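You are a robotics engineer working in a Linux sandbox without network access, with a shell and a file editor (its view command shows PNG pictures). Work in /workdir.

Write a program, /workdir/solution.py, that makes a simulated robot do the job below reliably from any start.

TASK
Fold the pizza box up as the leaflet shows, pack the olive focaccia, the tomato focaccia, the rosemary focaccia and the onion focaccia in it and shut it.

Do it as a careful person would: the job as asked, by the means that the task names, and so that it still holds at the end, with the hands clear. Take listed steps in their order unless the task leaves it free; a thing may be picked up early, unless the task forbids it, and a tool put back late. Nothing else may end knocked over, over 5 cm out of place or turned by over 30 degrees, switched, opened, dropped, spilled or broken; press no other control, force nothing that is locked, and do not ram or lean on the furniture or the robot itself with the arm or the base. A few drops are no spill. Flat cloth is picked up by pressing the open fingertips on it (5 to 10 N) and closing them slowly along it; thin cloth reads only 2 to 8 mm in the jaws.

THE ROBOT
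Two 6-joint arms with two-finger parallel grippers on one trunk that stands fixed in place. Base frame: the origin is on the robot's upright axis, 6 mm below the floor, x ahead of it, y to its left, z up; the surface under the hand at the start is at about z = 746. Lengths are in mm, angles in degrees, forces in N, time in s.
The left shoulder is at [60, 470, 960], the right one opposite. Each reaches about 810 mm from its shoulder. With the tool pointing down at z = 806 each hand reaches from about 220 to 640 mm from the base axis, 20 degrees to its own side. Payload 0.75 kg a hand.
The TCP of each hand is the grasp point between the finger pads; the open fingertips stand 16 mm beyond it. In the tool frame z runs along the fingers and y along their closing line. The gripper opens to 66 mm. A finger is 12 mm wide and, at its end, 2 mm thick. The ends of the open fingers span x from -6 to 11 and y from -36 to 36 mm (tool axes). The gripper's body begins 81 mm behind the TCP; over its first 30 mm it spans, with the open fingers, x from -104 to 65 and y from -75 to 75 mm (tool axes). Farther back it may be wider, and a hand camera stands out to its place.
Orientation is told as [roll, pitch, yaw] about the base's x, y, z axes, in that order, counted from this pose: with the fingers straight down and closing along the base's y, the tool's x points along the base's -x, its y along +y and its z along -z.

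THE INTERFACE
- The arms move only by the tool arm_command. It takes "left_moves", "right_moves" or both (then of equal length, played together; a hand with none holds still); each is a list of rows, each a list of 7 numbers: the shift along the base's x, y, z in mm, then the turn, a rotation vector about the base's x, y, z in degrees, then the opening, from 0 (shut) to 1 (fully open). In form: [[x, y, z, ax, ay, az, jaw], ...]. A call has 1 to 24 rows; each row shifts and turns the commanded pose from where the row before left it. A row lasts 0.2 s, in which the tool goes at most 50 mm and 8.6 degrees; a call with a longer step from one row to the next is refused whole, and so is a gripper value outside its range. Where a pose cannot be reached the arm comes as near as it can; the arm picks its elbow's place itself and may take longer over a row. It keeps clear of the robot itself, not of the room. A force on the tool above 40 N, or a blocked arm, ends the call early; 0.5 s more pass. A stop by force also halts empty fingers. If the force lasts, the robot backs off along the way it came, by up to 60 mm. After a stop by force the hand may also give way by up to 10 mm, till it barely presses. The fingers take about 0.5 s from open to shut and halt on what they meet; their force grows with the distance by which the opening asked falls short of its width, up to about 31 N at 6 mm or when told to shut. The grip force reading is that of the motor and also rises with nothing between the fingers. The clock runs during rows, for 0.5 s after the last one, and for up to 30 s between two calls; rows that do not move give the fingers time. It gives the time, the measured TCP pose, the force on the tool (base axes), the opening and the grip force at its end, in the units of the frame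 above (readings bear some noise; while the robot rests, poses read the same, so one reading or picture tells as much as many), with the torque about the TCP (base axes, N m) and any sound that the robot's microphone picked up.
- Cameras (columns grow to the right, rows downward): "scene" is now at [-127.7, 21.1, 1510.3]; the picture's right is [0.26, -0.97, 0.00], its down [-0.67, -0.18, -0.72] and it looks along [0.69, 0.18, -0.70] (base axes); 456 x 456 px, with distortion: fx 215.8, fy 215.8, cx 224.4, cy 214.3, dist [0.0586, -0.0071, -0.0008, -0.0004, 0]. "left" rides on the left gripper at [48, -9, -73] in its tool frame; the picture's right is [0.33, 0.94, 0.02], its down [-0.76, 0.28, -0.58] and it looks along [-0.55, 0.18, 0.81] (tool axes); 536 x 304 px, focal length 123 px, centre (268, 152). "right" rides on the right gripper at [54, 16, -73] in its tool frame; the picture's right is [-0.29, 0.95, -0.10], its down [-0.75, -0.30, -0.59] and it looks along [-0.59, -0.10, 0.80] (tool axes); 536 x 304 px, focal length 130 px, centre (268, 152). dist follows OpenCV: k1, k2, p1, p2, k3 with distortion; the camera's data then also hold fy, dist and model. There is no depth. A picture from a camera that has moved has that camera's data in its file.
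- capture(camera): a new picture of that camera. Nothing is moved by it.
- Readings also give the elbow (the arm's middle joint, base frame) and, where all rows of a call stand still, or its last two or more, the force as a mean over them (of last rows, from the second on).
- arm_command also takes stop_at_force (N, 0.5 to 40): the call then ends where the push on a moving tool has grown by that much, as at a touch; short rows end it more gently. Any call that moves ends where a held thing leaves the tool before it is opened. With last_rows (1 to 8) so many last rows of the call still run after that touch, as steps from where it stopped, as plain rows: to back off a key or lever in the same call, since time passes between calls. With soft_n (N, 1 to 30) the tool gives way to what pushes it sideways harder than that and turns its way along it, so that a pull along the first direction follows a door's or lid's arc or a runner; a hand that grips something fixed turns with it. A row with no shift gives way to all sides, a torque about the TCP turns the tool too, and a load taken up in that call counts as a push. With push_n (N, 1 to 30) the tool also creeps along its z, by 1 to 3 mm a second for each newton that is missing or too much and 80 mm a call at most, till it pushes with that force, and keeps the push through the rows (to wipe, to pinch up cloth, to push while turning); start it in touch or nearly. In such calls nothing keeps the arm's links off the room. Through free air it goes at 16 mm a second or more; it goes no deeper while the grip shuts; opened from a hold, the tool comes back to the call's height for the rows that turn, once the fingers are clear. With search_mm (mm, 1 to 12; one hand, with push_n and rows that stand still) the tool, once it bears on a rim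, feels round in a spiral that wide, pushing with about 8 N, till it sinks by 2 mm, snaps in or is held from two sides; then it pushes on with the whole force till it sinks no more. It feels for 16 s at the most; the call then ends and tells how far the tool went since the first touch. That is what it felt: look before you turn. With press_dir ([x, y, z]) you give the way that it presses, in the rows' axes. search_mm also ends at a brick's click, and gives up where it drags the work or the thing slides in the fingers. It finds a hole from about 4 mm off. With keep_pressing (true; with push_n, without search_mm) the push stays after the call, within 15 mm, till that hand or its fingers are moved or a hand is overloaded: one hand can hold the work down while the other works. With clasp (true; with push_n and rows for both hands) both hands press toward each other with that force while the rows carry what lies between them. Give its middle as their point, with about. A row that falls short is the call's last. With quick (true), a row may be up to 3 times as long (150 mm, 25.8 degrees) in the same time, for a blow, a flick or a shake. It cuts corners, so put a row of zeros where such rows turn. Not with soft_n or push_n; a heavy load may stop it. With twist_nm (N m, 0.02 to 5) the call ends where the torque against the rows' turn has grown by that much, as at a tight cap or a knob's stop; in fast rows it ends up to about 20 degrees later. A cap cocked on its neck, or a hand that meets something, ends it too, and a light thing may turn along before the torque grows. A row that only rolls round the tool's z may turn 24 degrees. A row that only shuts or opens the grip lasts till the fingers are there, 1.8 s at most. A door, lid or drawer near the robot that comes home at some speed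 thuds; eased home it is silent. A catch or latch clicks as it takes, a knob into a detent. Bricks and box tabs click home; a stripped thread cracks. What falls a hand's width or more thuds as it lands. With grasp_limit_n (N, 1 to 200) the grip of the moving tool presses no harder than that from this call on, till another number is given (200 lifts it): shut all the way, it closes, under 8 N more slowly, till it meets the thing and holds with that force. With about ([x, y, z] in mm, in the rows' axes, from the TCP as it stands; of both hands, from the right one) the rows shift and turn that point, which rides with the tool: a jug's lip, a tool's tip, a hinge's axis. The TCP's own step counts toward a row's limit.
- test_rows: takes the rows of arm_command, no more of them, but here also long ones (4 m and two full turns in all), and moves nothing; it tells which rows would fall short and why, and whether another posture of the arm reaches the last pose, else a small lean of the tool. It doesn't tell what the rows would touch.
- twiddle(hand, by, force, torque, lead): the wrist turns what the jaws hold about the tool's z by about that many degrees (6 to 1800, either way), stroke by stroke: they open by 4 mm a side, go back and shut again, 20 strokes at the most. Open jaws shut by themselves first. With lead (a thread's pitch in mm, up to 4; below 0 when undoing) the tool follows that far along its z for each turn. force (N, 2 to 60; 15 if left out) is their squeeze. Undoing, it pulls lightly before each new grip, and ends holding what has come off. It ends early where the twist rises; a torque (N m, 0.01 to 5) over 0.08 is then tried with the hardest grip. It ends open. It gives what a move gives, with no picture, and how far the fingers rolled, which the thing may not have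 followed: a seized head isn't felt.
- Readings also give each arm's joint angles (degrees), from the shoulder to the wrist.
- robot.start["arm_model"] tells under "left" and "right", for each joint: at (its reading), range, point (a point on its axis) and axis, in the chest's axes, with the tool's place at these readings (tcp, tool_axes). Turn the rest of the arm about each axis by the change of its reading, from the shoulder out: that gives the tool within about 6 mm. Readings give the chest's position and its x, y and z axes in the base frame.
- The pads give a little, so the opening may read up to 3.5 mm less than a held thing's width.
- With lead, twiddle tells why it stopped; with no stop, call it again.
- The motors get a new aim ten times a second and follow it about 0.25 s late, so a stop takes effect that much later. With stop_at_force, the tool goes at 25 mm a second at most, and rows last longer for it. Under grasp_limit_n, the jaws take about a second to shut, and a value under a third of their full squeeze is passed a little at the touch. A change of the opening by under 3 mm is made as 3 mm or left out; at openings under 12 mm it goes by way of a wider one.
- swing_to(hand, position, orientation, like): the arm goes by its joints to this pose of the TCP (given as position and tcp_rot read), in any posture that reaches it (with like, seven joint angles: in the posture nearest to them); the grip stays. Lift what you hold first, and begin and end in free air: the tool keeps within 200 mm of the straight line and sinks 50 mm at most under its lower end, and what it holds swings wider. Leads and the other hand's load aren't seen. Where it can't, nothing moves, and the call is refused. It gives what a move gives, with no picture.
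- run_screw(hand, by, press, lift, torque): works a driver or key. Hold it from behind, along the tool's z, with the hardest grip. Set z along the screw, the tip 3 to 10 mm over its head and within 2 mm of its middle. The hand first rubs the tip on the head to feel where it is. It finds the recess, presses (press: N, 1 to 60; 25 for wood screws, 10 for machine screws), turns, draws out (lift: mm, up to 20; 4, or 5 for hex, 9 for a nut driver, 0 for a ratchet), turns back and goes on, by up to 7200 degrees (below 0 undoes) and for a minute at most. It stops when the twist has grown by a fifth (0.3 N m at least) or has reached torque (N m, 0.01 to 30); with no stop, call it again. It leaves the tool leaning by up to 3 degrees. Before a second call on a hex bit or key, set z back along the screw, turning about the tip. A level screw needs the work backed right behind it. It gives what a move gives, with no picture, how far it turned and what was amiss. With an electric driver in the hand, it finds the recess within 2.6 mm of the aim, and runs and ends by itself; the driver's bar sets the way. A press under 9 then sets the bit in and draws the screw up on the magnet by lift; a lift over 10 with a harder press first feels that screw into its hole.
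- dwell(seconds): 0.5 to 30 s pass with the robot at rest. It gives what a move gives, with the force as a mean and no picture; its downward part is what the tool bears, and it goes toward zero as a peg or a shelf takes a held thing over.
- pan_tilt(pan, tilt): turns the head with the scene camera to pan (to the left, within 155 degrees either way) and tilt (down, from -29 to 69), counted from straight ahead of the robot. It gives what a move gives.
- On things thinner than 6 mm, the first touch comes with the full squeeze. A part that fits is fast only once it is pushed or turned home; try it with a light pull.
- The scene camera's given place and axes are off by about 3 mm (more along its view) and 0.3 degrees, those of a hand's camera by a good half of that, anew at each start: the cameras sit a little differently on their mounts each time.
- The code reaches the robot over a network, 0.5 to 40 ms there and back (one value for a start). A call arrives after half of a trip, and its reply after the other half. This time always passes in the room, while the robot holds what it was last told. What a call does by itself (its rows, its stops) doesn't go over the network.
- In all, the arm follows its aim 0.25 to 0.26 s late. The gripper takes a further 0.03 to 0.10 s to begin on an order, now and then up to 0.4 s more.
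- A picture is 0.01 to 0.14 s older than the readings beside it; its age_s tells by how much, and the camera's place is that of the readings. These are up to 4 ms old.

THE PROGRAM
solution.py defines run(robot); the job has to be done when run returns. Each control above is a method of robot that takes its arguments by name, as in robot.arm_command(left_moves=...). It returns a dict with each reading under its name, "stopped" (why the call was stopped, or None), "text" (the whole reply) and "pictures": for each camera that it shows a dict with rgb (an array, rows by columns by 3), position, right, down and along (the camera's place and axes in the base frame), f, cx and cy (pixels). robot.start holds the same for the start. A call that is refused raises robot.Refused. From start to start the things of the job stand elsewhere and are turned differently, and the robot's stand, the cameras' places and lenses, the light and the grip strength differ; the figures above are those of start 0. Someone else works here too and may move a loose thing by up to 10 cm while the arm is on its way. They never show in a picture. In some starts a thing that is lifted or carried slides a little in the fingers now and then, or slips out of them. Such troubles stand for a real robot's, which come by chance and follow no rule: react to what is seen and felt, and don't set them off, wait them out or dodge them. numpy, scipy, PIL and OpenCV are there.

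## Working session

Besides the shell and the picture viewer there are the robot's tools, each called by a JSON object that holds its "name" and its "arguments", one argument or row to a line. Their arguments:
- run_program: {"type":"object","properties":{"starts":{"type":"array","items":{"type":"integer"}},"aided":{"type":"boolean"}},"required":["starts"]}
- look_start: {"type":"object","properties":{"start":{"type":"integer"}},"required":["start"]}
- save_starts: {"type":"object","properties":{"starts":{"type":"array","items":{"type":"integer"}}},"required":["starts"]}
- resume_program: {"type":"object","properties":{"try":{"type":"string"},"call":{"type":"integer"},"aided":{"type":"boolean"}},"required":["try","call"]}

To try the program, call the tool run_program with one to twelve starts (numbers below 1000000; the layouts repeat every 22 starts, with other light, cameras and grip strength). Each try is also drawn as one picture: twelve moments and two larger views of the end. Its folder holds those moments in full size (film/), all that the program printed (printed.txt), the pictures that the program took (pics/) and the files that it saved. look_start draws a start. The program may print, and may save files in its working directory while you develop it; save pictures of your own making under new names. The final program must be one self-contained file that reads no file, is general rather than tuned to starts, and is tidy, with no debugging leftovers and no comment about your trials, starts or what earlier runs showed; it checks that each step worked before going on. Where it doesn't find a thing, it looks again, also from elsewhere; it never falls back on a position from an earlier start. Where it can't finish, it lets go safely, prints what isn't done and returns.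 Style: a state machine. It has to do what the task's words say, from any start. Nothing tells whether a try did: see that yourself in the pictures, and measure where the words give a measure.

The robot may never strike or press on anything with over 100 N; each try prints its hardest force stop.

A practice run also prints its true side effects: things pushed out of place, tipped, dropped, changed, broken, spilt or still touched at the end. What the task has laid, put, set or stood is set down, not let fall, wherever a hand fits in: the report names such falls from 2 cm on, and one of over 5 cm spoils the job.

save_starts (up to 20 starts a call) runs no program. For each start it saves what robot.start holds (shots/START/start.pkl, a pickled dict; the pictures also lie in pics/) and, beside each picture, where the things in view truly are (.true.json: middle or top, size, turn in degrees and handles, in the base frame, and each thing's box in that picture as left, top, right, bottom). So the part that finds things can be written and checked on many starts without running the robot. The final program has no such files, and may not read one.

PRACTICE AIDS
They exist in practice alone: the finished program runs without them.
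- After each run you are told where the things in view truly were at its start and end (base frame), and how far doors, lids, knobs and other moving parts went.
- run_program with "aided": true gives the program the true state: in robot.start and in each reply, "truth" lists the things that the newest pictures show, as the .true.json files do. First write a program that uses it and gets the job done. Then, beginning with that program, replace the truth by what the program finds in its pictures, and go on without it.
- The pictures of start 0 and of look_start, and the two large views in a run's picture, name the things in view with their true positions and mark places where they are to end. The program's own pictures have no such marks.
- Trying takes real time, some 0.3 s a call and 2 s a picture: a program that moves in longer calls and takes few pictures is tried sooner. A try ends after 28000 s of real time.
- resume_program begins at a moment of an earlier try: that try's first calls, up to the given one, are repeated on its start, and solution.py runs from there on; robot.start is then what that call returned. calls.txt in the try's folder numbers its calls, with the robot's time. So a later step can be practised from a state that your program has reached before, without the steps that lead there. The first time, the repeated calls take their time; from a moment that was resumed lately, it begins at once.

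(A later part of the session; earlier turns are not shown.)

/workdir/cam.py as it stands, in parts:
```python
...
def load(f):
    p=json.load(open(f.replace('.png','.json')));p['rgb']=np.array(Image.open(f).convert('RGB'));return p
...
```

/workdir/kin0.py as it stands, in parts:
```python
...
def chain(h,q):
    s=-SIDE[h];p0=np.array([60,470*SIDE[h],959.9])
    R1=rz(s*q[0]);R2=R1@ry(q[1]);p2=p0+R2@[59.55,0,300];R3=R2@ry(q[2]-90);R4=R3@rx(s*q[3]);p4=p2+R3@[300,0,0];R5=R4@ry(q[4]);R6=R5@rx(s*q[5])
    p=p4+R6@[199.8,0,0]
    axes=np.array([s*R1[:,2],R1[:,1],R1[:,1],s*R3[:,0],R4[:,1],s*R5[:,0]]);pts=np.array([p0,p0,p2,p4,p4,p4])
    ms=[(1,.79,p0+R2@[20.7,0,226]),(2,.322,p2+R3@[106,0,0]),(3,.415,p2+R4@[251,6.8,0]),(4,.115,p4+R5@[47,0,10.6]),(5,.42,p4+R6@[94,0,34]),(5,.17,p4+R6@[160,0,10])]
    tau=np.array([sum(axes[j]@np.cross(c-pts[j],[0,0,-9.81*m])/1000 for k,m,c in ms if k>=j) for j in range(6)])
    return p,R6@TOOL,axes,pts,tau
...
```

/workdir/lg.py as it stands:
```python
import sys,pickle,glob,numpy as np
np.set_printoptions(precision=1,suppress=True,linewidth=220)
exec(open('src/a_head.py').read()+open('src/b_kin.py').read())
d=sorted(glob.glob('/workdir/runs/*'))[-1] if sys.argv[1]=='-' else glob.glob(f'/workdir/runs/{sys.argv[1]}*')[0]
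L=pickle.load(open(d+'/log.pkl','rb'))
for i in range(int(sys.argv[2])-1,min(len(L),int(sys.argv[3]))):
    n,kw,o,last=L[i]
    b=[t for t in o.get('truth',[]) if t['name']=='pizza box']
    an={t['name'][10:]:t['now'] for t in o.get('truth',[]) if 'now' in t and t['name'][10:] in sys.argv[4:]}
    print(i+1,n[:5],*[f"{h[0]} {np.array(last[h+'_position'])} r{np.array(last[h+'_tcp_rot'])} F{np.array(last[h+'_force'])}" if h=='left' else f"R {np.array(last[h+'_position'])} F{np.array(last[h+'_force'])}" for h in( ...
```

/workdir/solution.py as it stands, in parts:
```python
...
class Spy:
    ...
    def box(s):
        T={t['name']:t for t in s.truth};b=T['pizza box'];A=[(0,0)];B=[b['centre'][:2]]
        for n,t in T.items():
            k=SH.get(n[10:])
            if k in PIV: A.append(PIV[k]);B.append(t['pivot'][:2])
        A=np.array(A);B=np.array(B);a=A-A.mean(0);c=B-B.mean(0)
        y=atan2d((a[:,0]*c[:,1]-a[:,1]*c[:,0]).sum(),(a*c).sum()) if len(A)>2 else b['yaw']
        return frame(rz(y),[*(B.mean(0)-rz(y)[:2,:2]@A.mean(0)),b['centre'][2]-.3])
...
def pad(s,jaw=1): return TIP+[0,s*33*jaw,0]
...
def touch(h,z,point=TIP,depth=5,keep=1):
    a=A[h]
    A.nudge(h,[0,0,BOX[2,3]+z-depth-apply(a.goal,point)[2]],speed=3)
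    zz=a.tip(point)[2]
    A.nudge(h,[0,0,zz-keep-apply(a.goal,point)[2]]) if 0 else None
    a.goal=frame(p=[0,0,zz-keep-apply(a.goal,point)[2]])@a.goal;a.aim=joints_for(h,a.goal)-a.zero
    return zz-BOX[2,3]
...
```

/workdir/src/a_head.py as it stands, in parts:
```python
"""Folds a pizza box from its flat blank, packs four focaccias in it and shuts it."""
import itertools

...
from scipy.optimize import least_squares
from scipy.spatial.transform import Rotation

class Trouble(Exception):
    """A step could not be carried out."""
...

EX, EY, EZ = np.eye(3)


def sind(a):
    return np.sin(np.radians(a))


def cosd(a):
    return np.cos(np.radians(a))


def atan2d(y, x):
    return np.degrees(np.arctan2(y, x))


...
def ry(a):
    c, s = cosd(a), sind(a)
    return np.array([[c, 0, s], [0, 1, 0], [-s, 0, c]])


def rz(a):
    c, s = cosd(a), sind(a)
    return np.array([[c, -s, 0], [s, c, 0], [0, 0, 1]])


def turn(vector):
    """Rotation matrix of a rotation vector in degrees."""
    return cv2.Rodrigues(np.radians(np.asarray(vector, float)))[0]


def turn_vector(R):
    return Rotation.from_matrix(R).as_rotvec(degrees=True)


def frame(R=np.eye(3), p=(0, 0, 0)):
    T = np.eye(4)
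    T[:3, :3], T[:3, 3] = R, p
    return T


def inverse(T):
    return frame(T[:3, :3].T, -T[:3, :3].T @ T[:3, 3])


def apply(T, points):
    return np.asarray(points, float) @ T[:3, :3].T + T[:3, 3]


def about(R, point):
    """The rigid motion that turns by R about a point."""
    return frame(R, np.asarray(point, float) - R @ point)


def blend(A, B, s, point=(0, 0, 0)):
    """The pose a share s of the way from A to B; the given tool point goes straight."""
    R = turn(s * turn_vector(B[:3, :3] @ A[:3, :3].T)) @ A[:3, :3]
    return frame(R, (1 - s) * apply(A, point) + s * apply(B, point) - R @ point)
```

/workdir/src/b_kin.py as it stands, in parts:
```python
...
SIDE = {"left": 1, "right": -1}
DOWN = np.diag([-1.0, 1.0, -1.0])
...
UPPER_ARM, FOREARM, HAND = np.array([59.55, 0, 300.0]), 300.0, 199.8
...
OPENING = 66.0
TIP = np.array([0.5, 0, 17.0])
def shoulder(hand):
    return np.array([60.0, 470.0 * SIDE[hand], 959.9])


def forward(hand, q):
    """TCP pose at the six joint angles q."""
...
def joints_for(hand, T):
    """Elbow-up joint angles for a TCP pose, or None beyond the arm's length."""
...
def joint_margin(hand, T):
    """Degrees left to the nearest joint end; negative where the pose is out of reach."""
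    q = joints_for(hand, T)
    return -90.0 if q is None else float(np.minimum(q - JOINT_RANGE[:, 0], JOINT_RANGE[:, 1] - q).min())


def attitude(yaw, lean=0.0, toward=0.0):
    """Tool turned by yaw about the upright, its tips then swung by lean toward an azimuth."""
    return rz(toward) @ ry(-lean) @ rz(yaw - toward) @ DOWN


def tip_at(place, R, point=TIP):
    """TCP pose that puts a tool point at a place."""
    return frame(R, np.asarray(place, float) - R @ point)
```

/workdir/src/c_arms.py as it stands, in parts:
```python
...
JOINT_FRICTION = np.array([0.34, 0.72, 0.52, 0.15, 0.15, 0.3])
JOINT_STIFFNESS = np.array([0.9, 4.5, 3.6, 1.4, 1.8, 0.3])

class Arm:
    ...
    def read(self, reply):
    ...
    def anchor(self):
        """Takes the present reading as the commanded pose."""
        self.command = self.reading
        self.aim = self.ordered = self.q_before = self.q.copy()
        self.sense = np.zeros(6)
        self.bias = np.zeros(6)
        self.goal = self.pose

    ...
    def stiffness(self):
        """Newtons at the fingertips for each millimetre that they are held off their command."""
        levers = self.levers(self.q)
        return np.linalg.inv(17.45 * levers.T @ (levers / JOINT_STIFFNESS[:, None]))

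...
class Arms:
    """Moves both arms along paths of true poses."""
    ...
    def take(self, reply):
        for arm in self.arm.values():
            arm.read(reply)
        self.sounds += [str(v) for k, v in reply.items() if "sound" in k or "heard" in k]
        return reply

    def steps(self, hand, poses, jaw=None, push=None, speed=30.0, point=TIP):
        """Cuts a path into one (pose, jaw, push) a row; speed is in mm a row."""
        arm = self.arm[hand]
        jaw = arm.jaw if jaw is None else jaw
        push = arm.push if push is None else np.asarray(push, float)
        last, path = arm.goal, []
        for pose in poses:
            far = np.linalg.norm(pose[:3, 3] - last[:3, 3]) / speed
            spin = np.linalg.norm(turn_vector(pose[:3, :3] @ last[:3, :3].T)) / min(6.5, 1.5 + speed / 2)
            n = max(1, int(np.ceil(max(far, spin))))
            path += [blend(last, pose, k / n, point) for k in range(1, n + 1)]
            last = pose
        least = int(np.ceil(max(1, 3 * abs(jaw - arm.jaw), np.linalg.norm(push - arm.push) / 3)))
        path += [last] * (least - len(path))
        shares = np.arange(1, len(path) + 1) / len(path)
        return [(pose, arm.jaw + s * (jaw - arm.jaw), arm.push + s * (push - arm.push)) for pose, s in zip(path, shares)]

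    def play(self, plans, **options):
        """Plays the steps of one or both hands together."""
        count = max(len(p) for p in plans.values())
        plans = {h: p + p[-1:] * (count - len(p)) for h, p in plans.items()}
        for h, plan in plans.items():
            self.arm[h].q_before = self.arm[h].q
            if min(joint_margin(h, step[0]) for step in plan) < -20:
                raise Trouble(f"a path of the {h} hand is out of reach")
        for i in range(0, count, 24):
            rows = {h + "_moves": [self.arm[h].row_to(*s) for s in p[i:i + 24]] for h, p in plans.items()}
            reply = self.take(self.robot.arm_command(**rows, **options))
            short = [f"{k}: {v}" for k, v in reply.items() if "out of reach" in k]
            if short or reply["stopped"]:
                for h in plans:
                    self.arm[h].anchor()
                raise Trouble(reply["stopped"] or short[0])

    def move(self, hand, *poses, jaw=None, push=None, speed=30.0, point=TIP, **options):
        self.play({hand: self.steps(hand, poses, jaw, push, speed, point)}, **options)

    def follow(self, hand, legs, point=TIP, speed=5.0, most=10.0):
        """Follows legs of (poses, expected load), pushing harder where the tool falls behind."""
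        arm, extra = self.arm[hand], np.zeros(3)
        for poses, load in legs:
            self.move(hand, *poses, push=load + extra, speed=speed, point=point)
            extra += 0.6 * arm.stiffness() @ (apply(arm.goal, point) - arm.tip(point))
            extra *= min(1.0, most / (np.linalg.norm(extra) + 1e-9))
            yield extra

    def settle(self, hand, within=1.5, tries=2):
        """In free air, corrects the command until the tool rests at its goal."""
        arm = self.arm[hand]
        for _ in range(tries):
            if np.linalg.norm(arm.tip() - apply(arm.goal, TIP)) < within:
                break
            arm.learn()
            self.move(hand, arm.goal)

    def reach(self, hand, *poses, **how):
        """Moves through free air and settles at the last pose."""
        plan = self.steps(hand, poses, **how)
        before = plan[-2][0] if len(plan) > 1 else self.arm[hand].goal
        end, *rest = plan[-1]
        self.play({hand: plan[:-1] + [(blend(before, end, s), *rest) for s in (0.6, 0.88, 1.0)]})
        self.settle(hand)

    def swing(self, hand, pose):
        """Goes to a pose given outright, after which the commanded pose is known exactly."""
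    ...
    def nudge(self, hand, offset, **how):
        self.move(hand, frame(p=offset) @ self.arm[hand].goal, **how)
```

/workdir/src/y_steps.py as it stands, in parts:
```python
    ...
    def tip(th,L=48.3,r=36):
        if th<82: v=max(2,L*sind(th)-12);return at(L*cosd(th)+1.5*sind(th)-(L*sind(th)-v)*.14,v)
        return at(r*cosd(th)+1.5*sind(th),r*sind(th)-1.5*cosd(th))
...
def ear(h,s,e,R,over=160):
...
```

{"name": "resume_program", "arguments": {
  "try": "027_start20",
  "call": 56,
  "aided": true
}}

```text
start 20: the program crashed; ended at 120 s after 26 calls; force stops 1, the hardest at 42 N; side effects: the hand isn't clear of focaccia box; picture: runs/030_start20/film.png
truly, at the start (base frame, mm): pizza box middle [388.0, 48.0, 737.0], turned -1.0 degrees; olive focaccia middle [294.0, -323.0, 758.0], turned -96.0 degrees; pizza box inside top [388.0, 49.0, 738.0], turned -1.0 degrees; tomato focaccia middle [346.0, -236.0, 758.0], turned -102.0 degrees; rosemary focaccia middle [368.0, -342.0, 758.0], turned 90.0 degrees; onion focaccia middle [452.0, -270.0, 758.0], turned -172.0 degrees; pizza box front wall middle [386.0, -58.0, 737.0], turned to -0.0 degrees (shut 90.0, open 0.0); pizza box wall top middle [385.0, -86.0, 737.0], turned to -0.0 degrees (shut 90.0, open 0.0); pizza box left side middle [262.0, 50.0, 737.0], turned to 0.0 degrees (shut 90.0, open 0.0); pizza box left front ear middle [260.0, -57.0, 737.0], turned to -0.0 degrees (shut 90.0, open 0.0); pizza box inner wall middle [385.0, -112.0, 737.0], turned to -0.0 degrees (shut 90.0, open 0.0); pizza box back wall middle [390.0, 153.0, 737.0], turned to -0.0 degrees (shut 90.0, open 0.0); pizza box right side middle [513.0, 45.0, 737.0], turned to 0.0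 degrees (shut 90.0, open 0.0); pizza box right front ear middle [511.0, -62.0, 737.0], turned to -0.0 degrees (shut 90.0, open 0.0); serving board middle [365.0, -292.0, 742.0], turned -119.0 degrees; pizza box left back ear middle [264.0, 155.0, 737.0], turned to 0.0 degrees (shut 90.0, open 0.0)
truly, at the end (base frame, mm): pizza box middle [413.0, 109.0, 737.0], turned 2.0 degrees; olive focaccia middle [294.0, -323.0, 758.0], turned -96.0 degrees; pizza box inside top [413.0, 111.0, 738.0], turned 2.0 degrees; tomato focaccia middle [346.0, -236.0, 758.0], turned -102.0 degrees; rosemary focaccia middle [368.0, -342.0, 758.0], turned 90.0 degrees; onion focaccia middle [452.0, -270.0, 758.0], turned -172.0 degrees; pizza box left side middle [301.0, 105.0, 759.0], turned to 64.7 degrees (shut 90.0, open 0.0); pizza box front wall middle [416.0, 3.0, 737.0], turned to 0.0 degrees (shut 90.0, open 0.0); pizza box wall top middle [417.0, -24.0, 737.0], turned to -0.0 degrees (shut 90.0, open 0.0); pizza box left back ear middle [297.0, 210.0, 759.0], turned to 0.0 degrees (shut 90.0, open 0.0); pizza box left front ear middle [305.0, -2.0, 759.0], turned to 0.0 degrees (shut 90.0, open 0.0); pizza box inner wall middle [418.0, -51.0, 737.0], turned to -0.0 degrees (shut 90.0, open 0.0); pizza box right side middle [517.0, 113.0, 761.0], turned to 82.3 degrees (shut 90.0, open 0.0); pizza box right front ear middle [525.0, 6.0, 760.0], turned to -7.1 degrees (shut 90.0, open 0.0); pizza box back wall middle [409.0, 215.0, 737.0], turned to -0.1 degrees (shut 90.0, open 0.0); pizza box right back ear middle [517.0, 218.0, 760.0], turned to -7.1 degrees (shut 90.0, open 0.0)
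truly, parts that move: pizza box front wall turns from 90 (shut) to 0 (open) degrees: -0 at the start, -0 to -0 on the way, 0 at the end; pizza box wall top turns from 90 (shut) to 0 (open) degrees: -0 at the start, -0 to -0 on the way, -0 at the end; pizza box left side turns from 90 (shut) to 0 (open) degrees: 0 at the start, 0 to 91.5 on the way, 64.7 at the end; pizza box left front ear turns from 90 (shut) to 0 (open) degrees: -0 at the start, -0 to -0 on the way, 0 at the end; pizza box inner wall turns from 90 (shut) to 0 (open) degrees: -0 at the start, -0 to -0 on the way, -0 at the end; pizza box back wall turns from 90 (shut) to 0 (open) degrees: -0 at the start, -0.1 to -0 on the way, -0.1 at the end; pizza box right side turns from 90 (shut) to 0 (open) degrees: 0 at the start, 0 to 82.5 on the way, 82.3 at the end; pizza box right front ear turns from 90 (shut) to 0 (open) degrees: -0 at the start, -7.1 to -0 on the way, -7.1 at the end
#12 hold goal [ -0.  -40.    9.1] at [  2.8 -41.    9.6] F [ 8.3 12.  29.3] [398.0, 111.0, 737.0] y3 t0 RS=82.5 rbe=-7.1 rfe=-7.1
   !! 26 stops so far 1, the hardest at 42 N
   !! 26 stopped in row 2 (right hand) the force on the tool passed its limit at 42 N (the readings are from after the stop); the commanded pose is now the measured one
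Traceback (most recent call last):
  File "solution.py", line 364, in run
    try: trial()
         ~~~~~^^
  File "solution.py", line 468, in trial
    side(-1,62);print('CALL',S.n)
    ~~~~^^^^^^^
  File "solution.py", line 444, in side
    rebox();z=pry(h,Q,pt,n,[101.5*s,15,0],48.3,13,5.5,40,key)
              ~~~^^^^^^^^^^^^^^^^^^^^^^^^^^^^^^^^^^^^^^^^^^^^
  File "solution.py", line 439, in pry
    A.play({h:A.steps(h,[at(L0+12,L*sind(top)*.6)],push=Z3,speed=6),g:A.steps(g,[],push=H)});print('pry',z.round(1),out,S.state());return z
    ~~~~~~^^^^^^^^^^^^^^^^^^^^^^^^^^^^^^^^^^^^^^^^^^^^^^^^^^^^^^^^^^^^^^^^^^^^^^^^^^^^^^^^^^
  File "solution.py", line 281, in play
    raise Trouble(reply["stopped"] or short[0])
<run_path>.Trouble: stopped in row 2 (right hand): the force on the tool passed its limit at 42 N (the readings are from after the stop); the commanded pose is now the measured one
```

```bash
cd /workdir; python3 lg.py 030 7 26 'left side' | sed 's/  */ /g'
```

```text
7 arm_c l [328.2 328.9 923.7] r[ -0.1 1.3 -30.1] F[ 2.2 -2. 0. ] R [393.8 61.3 767.9] F[-3.4 -4. 1.1] [398.0, 112.0] [0.0]
8 arm_c l [328.2 328.9 923.7] r[ -0.1 1.3 -30.1] F[ 2.1 -2.1 0.5] R [396.9 60.1 767.9] F[-2.3 -3.8 1.8] [398.0, 112.0] [0.0]
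9 arm_c l [328.2 328.9 923.7] r[ -0.1 1.3 -30.1] F[ 3.1 -1.7 0.7] R [399.9 62.8 754.5] F[-2.8 -4.3 6.2] [399.0, 113.0] [0.0]
10 arm_c l [328.2 328.9 923.7] r[ -0.1 1.3 -30.1] F[ 1.6 -2.8 -0.1] R [398.7 60. 754.3] F[ 4.3 8.6 18.1] [398.0, 111.0] [0.0]
11 arm_c l [328.2 328.9 923.7] r[ -0.1 1.3 -30.1] F[ 2.7 -1.7 -0.4] R [398.8 59.8 754.3] F[ 6.4 10.6 25.9] [398.0, 111.0] [0.0]
12 arm_c l [328.2 328.9 923.7] r[ -0.1 1.3 -30.1] F[ 2.4 -2.4 0. ] R [398.8 59.8 754.2] F[ 7.7 12.4 29.3] [398.0, 111.0] [0.0]
13 arm_c l [265.6 117.3 824.4] r[-6.4 1.9 95.2] F[-0.9 3.5 1.1] R [398.8 59.7 754.2] F[ 5.9 10.4 31.5] [398.0, 111.0] [0.0]
14 arm_c l [266.4 115.8 825.1] r[-6.3 1.8 95.3] F[-1.3 3.4 0. ] R [398.8 59.7 754.2] F[ 5.8 10.2 32.2] [398.0, 111.0] [0.0]
15 arm_c l [265.2 117.1 768.2] r[-6.5 2. 95.4] F[1.6 0.6 1. ] R [398.8 59.7 754.2] F[ 5.6 8.7 32.5] [398.0, 111.0] [0.0]
16 arm_c l [266.8 116.6 767.3] r[-6.7 1.8 96. ] F[-1.9 1.6 0. ] R [398.8 59.7 754.2] F[ 4.8 8.9 33.3] [398.0, 111.0] [0.0]
17 arm_c l [267.6 114.7 757.7] r[-6.7 1.9 95.8] F[-6.8 11.3 19.5] R [398.9 59.6 754.1] F[ 6.6 11. 29.6] [398.0, 111.0] [0.0]
18 arm_c l [275.7 114.2 757.8] r[-6.6 2. 95.7] F[-7.7 1.1 6.4] R [398.8 59.6 754.1] F[ 5.4 11.3 31.5] [398.0, 111.0] [0.0]
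19 arm_c l [276.2 115. 757.2] r[-6.3 1.7 96.6] F[-17.2 3.1 1.3] R [398.7 59.2 754.5] F[15. 6.5 33.1] [398.0, 111.0] [0.0]
20 arm_c l [276.7 114.8 763.8] r[-6.1 1.4 96.5] F[-17.4 0.2 -3.8] R [398.8 59.2 754.5] F[14.5 5.4 32.1] [398.0, 111.0] [7.9]
21 arm_c l [278.7 115.1 773. ] r[-6.1 1.6 96.4] F[-20. 0.7 -1.2] R [398.8 59.1 754.5] F[15.5 6.5 32. ] [398.0, 111.0] [18.9]
22 arm_c l [280.3 115.2 776.5] r[-6.1 1.8 96.3] F[-19.6 1. 1. ] R [398.8 59.1 754.5] F[15.4 6.3 30.9] [398.0, 110.0] [23.6]
23 arm_c l [285.2 115.5 785.9] r[-6. 2.1 96.4] F[-19.8 3. 5.5] R [398.8 59.1 754.5] F[15.8 6.8 31.7] [398.0, 110.0] [36.6]
24 arm_c l [293.5 116.2 795.1] r[-6.3 2.6 96.8] F[-18.3 3.3 11.1] R [398.9 59.1 754.5] F[15.7 6.7 29.1] [398.0, 110.0] [51.3]
25 dwell l [322.1 123. 802.4] r[-7.9 4.2 99.2] F[-4.5 -1. 2.5] R [398.7 59.2 754.5] F[11. 3. 37.] [398.0, 110.0] [91.5]
26 arm_c l [315.5 124.7 798.2] r[-7.6 3.6 99.4] F[-2. 2.1 -0.6] R [399. 59.4 755. ] F[ 1.2 0. -0.2] [413.0, 109.0] [64.7]
```

```bash
cd /workdir; cat > stiff.py <<'E'
import sys,pickle,glob,numpy as np
np.set_printoptions(precision=2,suppress=True,linewidth=220)
exec(open('src/a_head.py').read()+open('src/b_kin.py').read())
def jac(h,q):
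    T=forward(h,q);J=[]
    for d in np.eye(6)*.01:
        U=forward(h,q+d);J.append(np.r_[(U[:3,3]-T[:3,3])/1000,np.radians(turn_vector(U[:3,:3]@T[:3,:3].T))]/np.radians(.01))
    return np.array(J)
D={'left':[],'right':[]}
for r in sys.argv[1:]:
    L=pickle.load(open(glob.glob(f'runs/{r}*')[0]+'/log.pkl','rb'));C={}
    for n,kw,o,last in L:
        if n=='swing_to': C[kw['hand']]=frame(Rotation.from_euler('xyz',kw['orientation'],degrees=True).as_matrix()@DOWN,kw['position'])
        if n!='arm_command': continue
        if o['stopped'] or any('reach' in k for k in o): C={};continue
        for h in C:
            if h+'_moves' not in kw: continue
            for row in kw[h+'_moves']: C[h]=frame(turn(row[3:6])@C[h][:3,:3],C[h][:3,3]+row[:3])
            T=frame(Rotation.from_euler('xyz',o[h+'_tcp_rot'],degrees=True).as_matrix()@DOWN,o[h+'_position']);q=joints_for(h,T)
            D[h].append(np.r_[joints_for(h,C[h])-q,-jac(h,q)@np.r_[o[h+'_force'],o[h+'_torque']],q])
for h,d in D.items():
    d=np.array(d);q=d[:,12:];print(h,len(d))
    for j in range(6):
        X=np.c_[d[:,6+j],np.ones(len(d)),sind(q[:,1]+11),sind(q[:,1]+q[:,2]),sind(q[:,1]+q[:,2]+q[:,4])]
        if j in(0,3,5): X=X[:,:2]
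        if j==2: X=X[:,[0,1,3,4]]
        if j==4: X=X[:,[0,1,4]]
        c=np.linalg.lstsq(X,d[:,j],rcond=None)[0];print(j,'k',round(1/c[0],2),c[1:],'res',(X@c-d[:,j]).std().round(2),'range',d[:,j].min().round(2),d[:,j].max().round(2))
E
python3 stiff.py 026 027 029 030
```

```text
left 147
0 k 1.19 [0.01] res 0.3 range -5.82 5.28
1 k 3.8 [-1.38  0.77 -0.56  3.16] res 0.69 range -3.02 1.25
2 k 3.74 [-0.06 -0.59 -0.35] res 0.45 range -2.08 1.1
3 k 1.13 [-0.02] res 0.22 range -2.16 2.04
4 k 3.26 [ 0.05 -1.12] res 0.4 range -1.19 2.04
5 k 0.65 [0.07] res 0.34 range -0.74 1.1
right 39
0 k 1.32 [0.06] res 0.28 range -2.01 4.49
1 k 5.0 [ -0.72  10.6  -10.39  -1.55] res 0.28 range -2.05 4.14
2 k 3.54 [ 0.15 -0.81 -0.55] res 0.38 range -1.63 3.78
3 k 0.97 [-0.11] res 0.4 range -0.82 1.07
4 k 1.98 [ 0.36 -0.81] res 0.35 range -0.89 3.22
5 k 5.2 [0.11] res 0.44 range -0.67 0.92
```

```bash
cd /workdir; cat >> stiff.py <<'E'
if len(sys.argv)==2:
    for h in D:
        print(h)
        for r in D[h]: print(r[:6],r[6:12])
E
python3 stiff.py 030 | tail -26
```

```text
2 k 3.51 [ 48.58 -46.2  -21.34] res 0.22 range -1.62 3.78
3 k 6.64 [0.1] res 0.38 range -0.52 0.73
4 k 2.32 [ 12.81 -22.04] res 0.13 range -0.06 3.22
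5 k 0.12 [-0.12] res 0.39 range -0.67 0.63
left
[ 0.38 -0.23 -1.18 -0.06  0.27  0.41] [ 0.38 -0.03 -1.12  0.1  -0.7   0.02]
[ 0.43 -0.5  -0.75  0.02 -0.13  0.53] [ 0.21 -0.45 -1.38  0.03 -0.69  0.03]
[ 0.3   0.02 -0.38 -0.33  0.09  0.72] [ 0.68  0.39  0.24  0.19 -0.04  0.01]
[ 0.1  -0.17 -1.23 -0.02  0.2   0.03] [-0.33 -0.45 -0.98 -0.16 -0.44 -0.01]
[ 0.1   0.56 -0.85 -0.47 -1.03  0.76] [-0.3   5.07 -1.91 -0.31 -2.51  0.2 ]
[-1.98 -0.06 -1.07 -0.4  -0.11 -0.24] [-2.54  1.6  -0.78 -0.85 -0.77  0.03]
[-4.77 -0.45 -1.67 -1.55 -0.79  0.35] [-5.59 -1.92 -4.67 -1.78 -2.02  0.15]
[-5.17 -2.58 -1.41 -1.66 -0.92 -0.16] [-6.35 -3.38 -4.56 -2.07 -1.46  0.2 ]
[-5.79 -2.22 -1.65 -1.83 -1.04  0.05] [-7.17 -2.64 -4.8  -2.36 -1.85  0.21]
[-5.82 -2.1  -1.75 -1.85 -0.6   0.09] [-6.94 -1.7  -4.35 -2.33 -1.86  0.2 ]
[-5.46 -1.46 -1.59 -2.16 -0.83  0.5 ] [-6.62 -0.12 -4.17 -2.26 -2.3   0.26]
[-4.72 -0.75 -1.31 -2.   -0.91  0.52] [-6.03  2.39 -2.67 -2.08 -2.21  0.3 ]
right
[ 0.19 -0.31 -1.62  0.73 -0.01 -0.67] [ 0.24  0.2  -0.82  0.02 -0.52  0.  ]
[-0.32 -0.34 -1.54 -0.39  0.19  0.33] [-0.48 -0.25 -1.3  -0.03 -0.68  0.02]
[-0.37 -0.39 -1.49  0.09  0.25 -0.02] [ 0.04  0.31 -0.82 -0.   -0.49  0.  ]
[-0.28 -0.05 -1.    0.16 -0.06  0.04] [-0.06  2.77  0.37 -0.   -0.22  0.01]
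[-0.24  2.22  2.47  0.25  1.96 -0.22] [-0.61 13.65 10.   -0.01  3.92  0.02]
[-0.24  3.47  3.31  0.42  2.57 -0.47] [-0.2  19.16 13.76  0.03  5.3   0.01]
[-0.15  3.81  3.55 -0.52  2.78  0.59] [-0.1  21.68 15.65 -0.    5.97 -0.  ]
[3.96 4.14 3.78 0.16 3.22 0.63] [ 5.76 23.87 16.68  0.75  6.26  0.09]
```

```bash
cd /workdir; python3 - <<'E'
s=open('src/c_arms.py').read()
s=s.replace("np.array([0.9, 4.5, 3.6, 1.4, 1.8, 0.3])","np.array([1.25, 4.8, 3.7, 1.2, 2.0, 0.4])")
i=s.index("    def follow(");j=s.index("    def settle(")
s=s[:i]+'''    def follow(self, hand, legs, speed=5.0, most=10.0):
        """Follows legs of (pose, jaw, expected load), pushing harder where the tool falls behind."""
        arm, extra = self.arm[hand], np.zeros(3)
        for leg in legs:
            self.play({hand: self.chain(hand, [(pose, jaw, load + extra) for pose, jaw, load in leg], speed)})
            extra += 0.6 * arm.stiffness() @ (apply(arm.goal, TIP) - arm.tip())
            extra *= min(1.0, most / (np.linalg.norm(extra) + 1e-9))
            yield extra

    def bear(self, hand, force, idle):
        """With the fingertips stuck on something, trims the push until the reading matches."""
        arm = self.arm[hand]
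        for _ in range(2):
            missing = force + arm.force - idle
            if np.linalg.norm(missing) < 3.5:
                break
            self.move(hand, push=arm.push + 0.8 * missing)

'''+s[j:]
i=s.index("    def steps(");j=s.index("    def play(")
s=s[:i]+'''    def chain(self, hand, marks, speed=30.0):
        """Cuts a path through marks of (pose, jaw, push) into rows; speed is in mm a row."""
        arm = self.arm[hand]
        rows = [(arm.goal, arm.jaw, arm.push)]
        for pose, jaw, push in marks:
            last, last_jaw, last_push = rows[-1]
            far = np.linalg.norm(pose[:3, 3] - last[:3, 3]) / speed
            spin = np.linalg.norm(turn_vector(pose[:3, :3] @ last[:3, :3].T)) / min(6.5, 1.5 + speed / 2)
            n = int(np.ceil(max(1, far, spin, 3 * abs(jaw - last_jaw), np.linalg.norm(push - last_push) / 3)))
            rows += [(blend(last, pose, s, TIP), last_jaw + s * (jaw - last_jaw), last_push + s * (push - last_push))
                     for s in np.arange(1, n + 1) / n]
        return rows[1:]

    def steps(self, hand, poses, jaw=None, push=None, speed=30.0):
        arm = self.arm[hand]
        jaw = arm.jaw if jaw is None else jaw
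        push = arm.push if push is None else np.asarray(push, float)
        return self.chain(hand, [(pose, jaw, push) for pose in poses or [arm.goal]], speed)

'''+s[j:]
s=s.replace('''    def move(self, hand, *poses, jaw=None, push=None, speed=30.0, point=TIP, **options):
        self.play({hand: self.steps(hand, poses, jaw, push, speed, point)}, **options)''','''    def move(self, hand, *poses, jaw=None, push=None, speed=30.0, **options):
        self.play({hand: self.steps(hand, poses, jaw, push, speed)}, **options)''')
open('src/c_arms.py','w').write(s)
s=open('src/b_kin.py').read()
s+='''def pad(side, jaw=1.0):
    """Tool point at the end of one finger's pad."""
    return TIP + [0, side * jaw * OPENING / 2, 0]


def hull(hand, T, jaw=1.0):
    """Balls (x, y, z, radius) that cover the hand and the forearm."""
    w = jaw * OPENING / 2
    finger = [(0, 2, 12, 6), (0, 4, 0, 10), (9, 7, -18, 11), (-9, 7, -18, 11), (15, 11, -40, 14), (-15, 11, -40, 14), (0, 11, -60, 18)]
    balls = np.array([(x, s * (w + y), z, r) for s in (1, -1) for x, y, z, r in finger]
                     + [(0, y, -86, 22) for y in (-56, -28, 0, 28, 56)]
                     + [(48, 10, -84, 21), (48, -10, -84, 21), (-96, 0, -117, 34), (-55, 0, -117, 26)]
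                     + [(0, 0, z, 40) for z in (-125, -160, -200)], float)
    balls[:, :3] = apply(T, balls[:, :3])
    q = joints_for(hand, T)
    if q is None:
        return balls
    elbow = shoulder(hand) + rz(-SIDE[hand] * q[0]) @ ry(q[1]) @ UPPER_ARM
    return np.vstack([balls, np.c_[np.linspace(balls[-1, :3], elbow, 7), np.full(7, 36)]])


def gap(a, b):
    """Least distance between two sets of balls."""
    return float((cdist(a[:, :3], b[:, :3]) - a[:, 3:] - b[:, 3]).min()) if len(a) and len(b) else 1e3


'''
open('src/b_kin.py','w').write(s)
s=open('src/a_head.py').read()
s=s.replace("from scipy.spatial.transform","from scipy.spatial.distance import cdist\nfrom scipy.spatial.transform").replace("EX, EY, EZ = np.eye(3)\n","EX, EY, EZ = np.eye(3)\nZERO = np.zeros(3)\n")
open('src/a_head.py','w').write(s)
E
cat > src/d_box.py <<'E'
# ---------------------------------------------------------------- the box

CARD = 3.0
ENDS = {"far": 1, "near": -1}


def symmetric(half):
    return half + [(-x, y) for x, y in half[::-1]]


def cutting_plan():
    """Each panel of the flat blank: its parent, a point on its crease, its way out from there, its outline."""
    plan = {
        "base": (None, (0, 0), (0, 1), symmetric([(101.5, -81.5), (101.5, 81.5)])),
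        "front": ("base", (0, -81.5), (0, -1), symmetric([(100.5, -129.6), (100.5, -81.5)])),
        "top": ("front", (0, -129.6), (0, -1), symmetric([(99.5, -136.4), (99.5, -129.6)])),
        "inner": ("top", (0, -136.4), (0, -1),
                  symmetric([(36, -181.7), (39, -184.8), (73, -184.8), (76, -181.7), (98, -181.7), (99, -136.4)])),
        "back": ("base", (0, 81.5), (0, 1), symmetric([(100.5, 81.5), (100.5, 129.7)])),
        "lid": ("back", (0, 129.7), (0, 1), symmetric([(97, 129.7), (97, 282.5)])),
        "flap": ("lid", (0, 282.5), (0, 1), symmetric([(95, 282.5), (79.3, 322.5)])),
    }
    for end, s in ENDS.items():
        for name, parent, crease, out, outline in (
                ("side", "base", (101.5, 0), (1, 0), [(101.5, -78), (149.8, -78), (149.8, 78), (101.5, 78)]),
                ("front ear", end + " side", (125, -78.1), (0, -1),
                 [(103, -137), (138.5, -137), (148.3, -118), (148.3, -78.1), (103, -78.1)]),
                ("back ear", end + " side", (125, 78.1), (0, 1),
                 [(103.5, 78.1), (147, 78.1), (147, 114), (136.5, 132.2), (103.5, 132.2)]),
                ("wing", "lid", (97, 206), (1, 0),
                 [(97, 135.5), (104.5, 135.5), (127, 161), (135.5, 179), (135.5, 262.5), (97, 276)])):
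            plan[f"{end} {name}"] = (parent, (s * crease[0], crease[1]), (s * out[0], out[1]),
                                     [(s * x, y) for x, y in outline[::s]])
    return {name: Panel(parent, np.array([*crease, 0.0]), np.array([*out, 0.0]), np.c_[outline, np.zeros(len(outline))])
            for name, (parent, crease, out, outline) in plan.items()}


Panel = collections.namedtuple("Panel", "parent crease out outline")
PANELS = cutting_plan()


class Box:
    """Where the box is and how far each crease is folded. Its y points to the lid."""

    def __init__(self, pose, angle=None):
        self.pose = pose
        self.angle = dict(dict.fromkeys(PANELS, 0.0), **(angle or {}))

    def folded(self, angles):
        return Box(self.pose, dict(self.angle, **angles))

    def place(self, name):
        """Takes a panel from the flat blank to where it is."""
        panel = PANELS[name]
        if panel.parent is None:
            return self.pose
        return self.place(panel.parent) @ about(turn(self.angle[name] * np.cross(panel.out, EZ)), panel.crease)

    def way(self, vector):
        return self.pose[:3, :3] @ np.asarray(vector, float)

    def balls(self, names=PANELS):
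        """Balls along the rims of the panels."""
        rims = []
        for name in names:
            corners = apply(self.place(name), PANELS[name].outline)
            rims += [np.linspace(a, b, int(np.linalg.norm(b - a) / 12) + 2) for a, b in zip(corners, np.roll(corners, 1, 0))]
        points = np.vstack(rims)
        return np.c_[points, np.full(len(points), CARD / 2)]


E
sed -i 's/^import itertools/import collections\nimport itertools/' src/a_head.py
cat > src/g_skills.py <<'E'
# ---------------------------------------------------------------- handling card

OTHER = {"left": "right", "right": "left"}
CREASE_MOMENT = 1.72


def stretch(hand, T):
    """Distance of the wrist from the shoulder."""
    return np.linalg.norm(T[:3, 3] - HAND * T[:3, 2] - shoulder(hand))


def unease(hand, T):
    """How awkward a pose is for an arm: 0 when it is comfortable."""
    return max(0, stretch(hand, T) - 530) / 4 + max(0, 14 - joint_margin(hand, T)) * 1.5


class Hands:
    """Ways of holding the box and of folding its panels."""

    def land(self, hand, pose, jaw, clear=60.0):
        """Comes down on a surface expected at pose; returns the force reading from before the touch."""
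        arms, arm = self.arms, self.arms[hand]
        self.travel(hand, frame(p=clear * EZ) @ pose, jaw)
        arms.reach(hand, frame(p=16 * EZ) @ pose, speed=18)
        idle, lag = arm.force, arm.tip()[2] - apply(arm.goal, TIP)[2]
        for drop in (19, 5, 5, 5):
            arms.nudge(hand, -drop * EZ, speed=4)
            if arm.tip()[2] - apply(arm.goal, TIP)[2] - max(lag, 0) > 3:
                return idle
        raise Trouble(f"the {hand} hand found nothing under it")

    def travel(self, hand, pose, jaw=None):
        """Goes to a pose over the top of the box."""
        arm = self.arms[hand]
        way = [blend(arm.goal, pose, s, TIP) for s in np.linspace(0, 1, 9)]
        things = self.box.balls()
        for lift in range(0, 300, 20):
            low = min(arm.goal[2, 3], pose[2, 3]) + lift
            path = [frame(p=max(0, low - T[2, 3]) * EZ) @ T for T in way]
            if min(gap(hull(hand, T), things) for T in path[1:-1]) > 14:
                break
        self.arms.move(hand, *path, pose, jaw=jaw, push=ZERO)

    def pressing_pose(self, hand, spots, avoid):
        """The most comfortable way to put the shut fingertips on one of the spots, clear of the balls."""
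        walls = self.box.balls()
        walls = walls[walls[:, 2] > self.box.pose[2, 3] + 12]

        def options():
            for rank, spot in enumerate(spots):
                place = apply(self.box.pose, [*spot, CARD / 2])
                out = atan2d(*(place - shoulder(hand))[1::-1])
                for yaw, lean, toward in itertools.product(range(-135, 136, 45), (0, 12, 24, 34), (-35, 0, 35)):
                    T = tip_at(place, attitude(out + yaw, lean, out + toward))
                    balls = hull(hand, T, 0)
                    yield (unease(hand, T) + max(0, 35 - gap(balls, avoid)) + 2 * max(0, 14 - gap(balls, walls))
                           + 3 * rank + lean / 8 + abs(yaw) / 60 + abs(toward) / 20), T

        return min(options(), key=lambda option: option[0])[1]

    def hold(self, hand, spots, force, work=()):
        """Presses the box on the table, clear of the poses that the other hand will work in."""
        arms, arm = self.arms, self.arms[hand]
        avoid = np.vstack([hull(OTHER[hand], T) for T in (*work, arms[OTHER[hand]].goal)])
        idle = self.land(hand, self.pressing_pose(hand, spots, avoid), 0, 70)
        arms.move(hand, frame(p=-EZ) @ arm.pose, push=-force * EZ)
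        arms.bear(hand, -force * EZ, idle)

    def let_go(self, hand, up=70.0):
        arm = self.arms[hand]
        self.arms.move(hand, frame(p=2 * EZ) @ arm.pose, frame(p=up * EZ) @ arm.pose, push=ZERO, speed=12)

    def park(self, hand):
        self.travel(hand, frame(attitude(-25 * SIDE[hand]), [330, 370 * SIDE[hand], self.box.pose[2, 3] + 200]))

    def prying_pose(self, hand, name, lean=8.0):
        """Maps a point of the box to the pose with one pad on it, facing the panel's edge; also gives that pad."""
        out = PANELS[name].out
        yaw = 90 if out[0] else 0
        R = attitude(yaw, lean, atan2d(-out[1], -out[0]))
        point = pad(np.sign(R[:, 1] @ out))
        return (lambda p: self.box.pose @ tip_at(p, R, point)), point

    def pry(self, hand, name, length, along, moment, top=46):
        """Presses a pad against the edge of a flat panel and takes it up by friction. Returns its crease as felt."""
        arms, arm, holder = self.arms, self.arms[hand], self.arms[OTHER[hand]]
        pose_at, point = self.prying_pose(hand, name)
        out = PANELS[name].out
        crease = PANELS[name].crease + along

        def felt():
            return apply(inverse(self.box.pose), arm.tip(point))

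        def load(angle):
            inward = max(6.0, moment / length / (sind(max(angle, 17)) + 0.14 * cosd(angle)))
            return inward, (moment * min(1, angle / 16) / length - inward * sind(angle)) / cosd(angle)

        def go(place, inward, upward, speed=3):
            arms.play({hand: arms.steps(hand, [pose_at(place)], push=self.box.way(upward * EZ - inward * out), speed=speed),
                       holder.hand: arms.steps(holder.hand, [], push=held + self.box.way(0.5 * inward * out))})

        held = holder.push
        self.land(hand, pose_at(crease + (length + 10) * out - CARD / 2 * EZ), 1)
        crease[2] = felt()[2]
        go(crease + (length - 2) * out - EZ, 3, -1, 2)
        crease = felt() - length * out
        go(crease + length * out - EZ, load(0)[0], 0)
        lead, radius = 1.5, length
        for angle in np.array([0.15, 0.35, 0.55, 0.78, 1]) * top:
            ray, across = out * cosd(angle) + EZ * sind(angle), EZ * cosd(angle) - out * sind(angle)
            go(crease + radius * ray + lead * across, *load(angle), length / 16)
            off = felt() - crease
            note(f'pry {angle:.0f} {off@ray-length:.0f},{off@across:.0f}',hand)
            if off @ ray < length - 14:
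                go(crease + (length + 10) * out + (off[2] + 25) * EZ, 0, 0, 8)
                return None
            lead, radius = np.clip(lead - 0.6 * off @ across, -3, 8), min(radius, off @ ray + 3)
        return crease + CARD / 2 * EZ

    def side_stroke(self, name, crease, angle):
        """Pose, jaw and load of the pad that pushes a side over."""
        pose_at, _ = self.prying_pose("left", name)
        out = PANELS[name].out
        ray, across = out * cosd(angle) + EZ * sind(angle), EZ * cosd(angle) - out * sind(angle)
        if angle < 82:
            place = 48.3 * ray - (48.3 * sind(angle) - 34) * (EZ + 0.14 * out)
            load = -out * 5.6 / (sind(angle) - 0.15 * cosd(angle))
        else:
            place, load = 35 * ray, 7.5 * across
        drift = np.interp(angle, [46, 90], [0, 25]) * EY
        return pose_at(crease + place - CARD / 2 * across + drift), 1.0, self.box.way(load)

    def fold_side(self, end, over=141):
        name, s = end + " side", ENDS[end]
        along = 5 * EY
        work = [self.side_stroke(name, PANELS[name].crease + along, a)[0] for a in (46, 90, over)]
        self.hold("right", [(-45 * s, -30), (-25 * s, -45), (0, -60)], 24, work)
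        held = self.arms["right"].push
        crease = self.pry("left", name, 48.3, along, 156 * CREASE_MOMENT)
        if crease is not None:
            angles = [46, 60, 76, 92, 110, 128, over, over]
            for _ in self.arms.follow("left", [[self.side_stroke(name, crease, t) for t in ((a + b) / 2, b)]
                                               for a, b in zip(angles, angles[1:])]):
                note(_,'left')
            self.arms.wait(3)
            back = [self.side_stroke(name, crease, t)[0] for t in (over, 120, 100, 82, 66)]
            self.arms.play({"left": self.arms.steps("left", back + [frame(p=45 * EZ) @ back[-1]], push=ZERO, speed=7),
                            "right": self.arms.steps("right", [], push=held)})
        self.let_go("right")

    def ear_pose(self, hand, name, angle, up=0.0):
        """The shut fingertips against the outer face of an ear."""
        panel, s = PANELS[name], ENDS[name.split()[0]]
        place = apply(self.box.folded({name: angle}).place(name), panel.crease + 36 * panel.out + 4 * s * EX - 11 * EZ)
        middle = apply(self.box.pose, panel.crease - 40 * s * EX + 30 * EZ)
        out = atan2d(*(middle - shoulder(hand))[1::-1])
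        lean = next((a for a in range(0, 30, 5) if stretch(hand, tip_at(middle, attitude(out, a, out))) < 505), 30)
        return tip_at(place + up * EZ, attitude(out + 60 * SIDE[hand], lean, out))

    def fold_ear(self, hand, name, over=155):
        start = self.box.angle[name] - 22
        self.travel(hand, self.ear_pose(hand, name, start, 45), 0)
        self.arms.reach(hand, self.ear_pose(hand, name, start), speed=15)
        self.arms.move(hand, *[self.ear_pose(hand, name, a) for a in np.linspace(start, over, 12)], speed=7)
        self.arms.settle(hand)
        self.arms.wait(3)
        note('ear',hand)
        self.arms.move(hand, *[self.ear_pose(hand, name, a) for a in np.linspace(over, 72, 6)],
                       self.ear_pose(hand, name, 72, 45), speed=10)


E
python3 - <<'E'
s=open('/workdir/src/c_arms.py').read()
s=s.rstrip()+'''

    def wait(self, seconds):
        self.take(self.robot.dwell(seconds=seconds))


'''
open('/workdir/src/c_arms.py','w').write(s)
E
mv src/x_dev.py src/old_x_dev.py; mv src/y_steps.py src/old_y_steps.py
cat > src/x_dev.py <<'E'
import pickle
np.set_printoptions(precision=0,suppress=True,linewidth=200)
SH={'front wall':'front','wall top':'top','inner wall':'inner','left front ear':'near front ear','right front ear':'far front ear','left side':'near side','right side':'far side','back wall':'back','left back ear':'near back ear','right back ear':'far back ear','lid':'lid','left lid wing':'near wing','right lid wing':'far wing','lid flap':'flap'}
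def short(k): return ''.join(w[0] for w in k.split()) if ' ' in k else k
PIV={'front':(0,-81.5),'near side':(-101.5,0),'far side':(101.5,0),'back':(0,81.5)}
class Spy:
    def __init__(s,r):
        s.r=r;s.start=r.start;s.Refused=r.Refused;s.last=r.start;s.truth=[];s.log=[];s.n=0;s.angles={};s.pose=None;s.tr(r.start);s.said={}
    def tr(s,o):
        if 'truth' not in o: return
        s.truth=o['truth'];s.angles.update({SH[t['name'][10:]]:t['now'] for t in s.truth if 'now' in t})
        T={t['name']:t for t in s.truth}
        if 'pizza box' not in T: return
        b=T['pizza box'];A=[(0,0)];B=[b['centre'][:2]];s.tilt=b['tilt']
        for n,t in T.items():
            k=SH.get(n[10:])
            if k in PIV: A.append(PIV[k]);B.append(t['pivot'][:2])
        A=np.array(A);B=np.array(B);a=A-A.mean(0);c=B-B.mean(0)
        s.yaw=y=atan2d((a[:,0]*c[:,1]-a[:,1]*c[:,0]).sum(),(a*c).sum()) if len(A)>2 else b['yaw']
        s.pose=frame(rz(y),[*(B.mean(0)-rz(y)[:2,:2]@A.mean(0)),b['centre'][2]-.3])
    def __getattr__(s,n):
        def f(**kw):
            o=getattr(s.r,n)(**kw);s.n+=1
            if 'left_position' in o: s.last=o
            s.tr(o)
            for k,v in o.items():
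                if not any(w in k for w in('left_','right_','chest','head','allow','truth','pictures','text','taken')) and k not in('t','stopped'): print('   !!',s.n,k,v) if n!='test_rows' else 0
            s.log.append((n,kw,o,s.last,s.pose,dict(s.angles)));return o
        return f
    def state(s):
        ch={k:v for k,v in s.angles.items() if abs(v-s.said.get(k,0))>=1};s.said.update(ch)
        return (f"{s.pose[:2,3]}y{s.yaw:.0f}"+(f" tilt{s.tilt:.0f} " if s.tilt>.5 else ' ') if s.pose is not None else '')+' '.join(f'{short(k)}={v:.0f}' for k,v in sorted(ch.items()))
def note(tag,h=None):
    t=''
    if h:
        a=J.arms[h];B=inverse(J.box.pose);t=f'at{apply(B,a.tip())} off{apply(B,a.tip())-apply(B@a.goal,TIP)} F{B[:3,:3]@a.force} w{a.width:.0f}'
    print(' '.join(f'#{S.n} {tag} {t} {S.state()}'.replace('. ',' ').replace('.]',']').split()).replace('[ ','['))
class Dev(Hands):
    def look(s):
        S.capture(camera='scene');s.box=Box(S.pose,S.angles)
def release(h,up=50):
    S.arm_command(**{h+'_moves':[[0,0,up/5,0,0,0,A[h].jaw]]*5+[[0,0,0,0,0,0,A[h].jaw]]});A.take(S.last);A[h].push=np.zeros(3);A.swing(h,A[h].reading)
def sync():
    for h in SIDE: A.swing(h,A[h].reading)
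def run(robot):
    global S,A,J
    S=Spy(robot);J=Dev();A=J.arms=Arms(S)
    A['left'].zero=np.array([0.52,0.64,-0.39,-2.88,1.02,0.08]);A['right'].zero=np.array([0.21,-0.8,0.96,0.22,-1.66,-4.16])
    for h in SIDE: A[h].anchor();A[h].jaw=min(1,A[h].width/66)
    J.look()
    try: trial()
    finally: pickle.dump(S.log,open('log.pkl','wb'))
E
cat > mk.sh <<'E'
#!/bin/bash
cd /workdir; cat src/[a-x]_*.py - > solution.py; python3 -m py_compile solution.py
E
./mk.sh <<'E'
def trial():
    release('right',60);sync();J.park('left');J.look()
    J.fold_side('near');J.look();note('CALL')
    for end in ENDS:
        n=end+' front ear'
        J.park('left')
        J.hold('right',[(-30*ENDS[end],-150),(0,-170)],16,[J.ear_pose('left',n,a) for a in(-22,60,155)])
        J.fold_ear('left',n);J.let_go('right');J.look();note('CALL')
    J.park('left');J.park('right');J.look();note('CALL')
E
```

```text
(no output)
```

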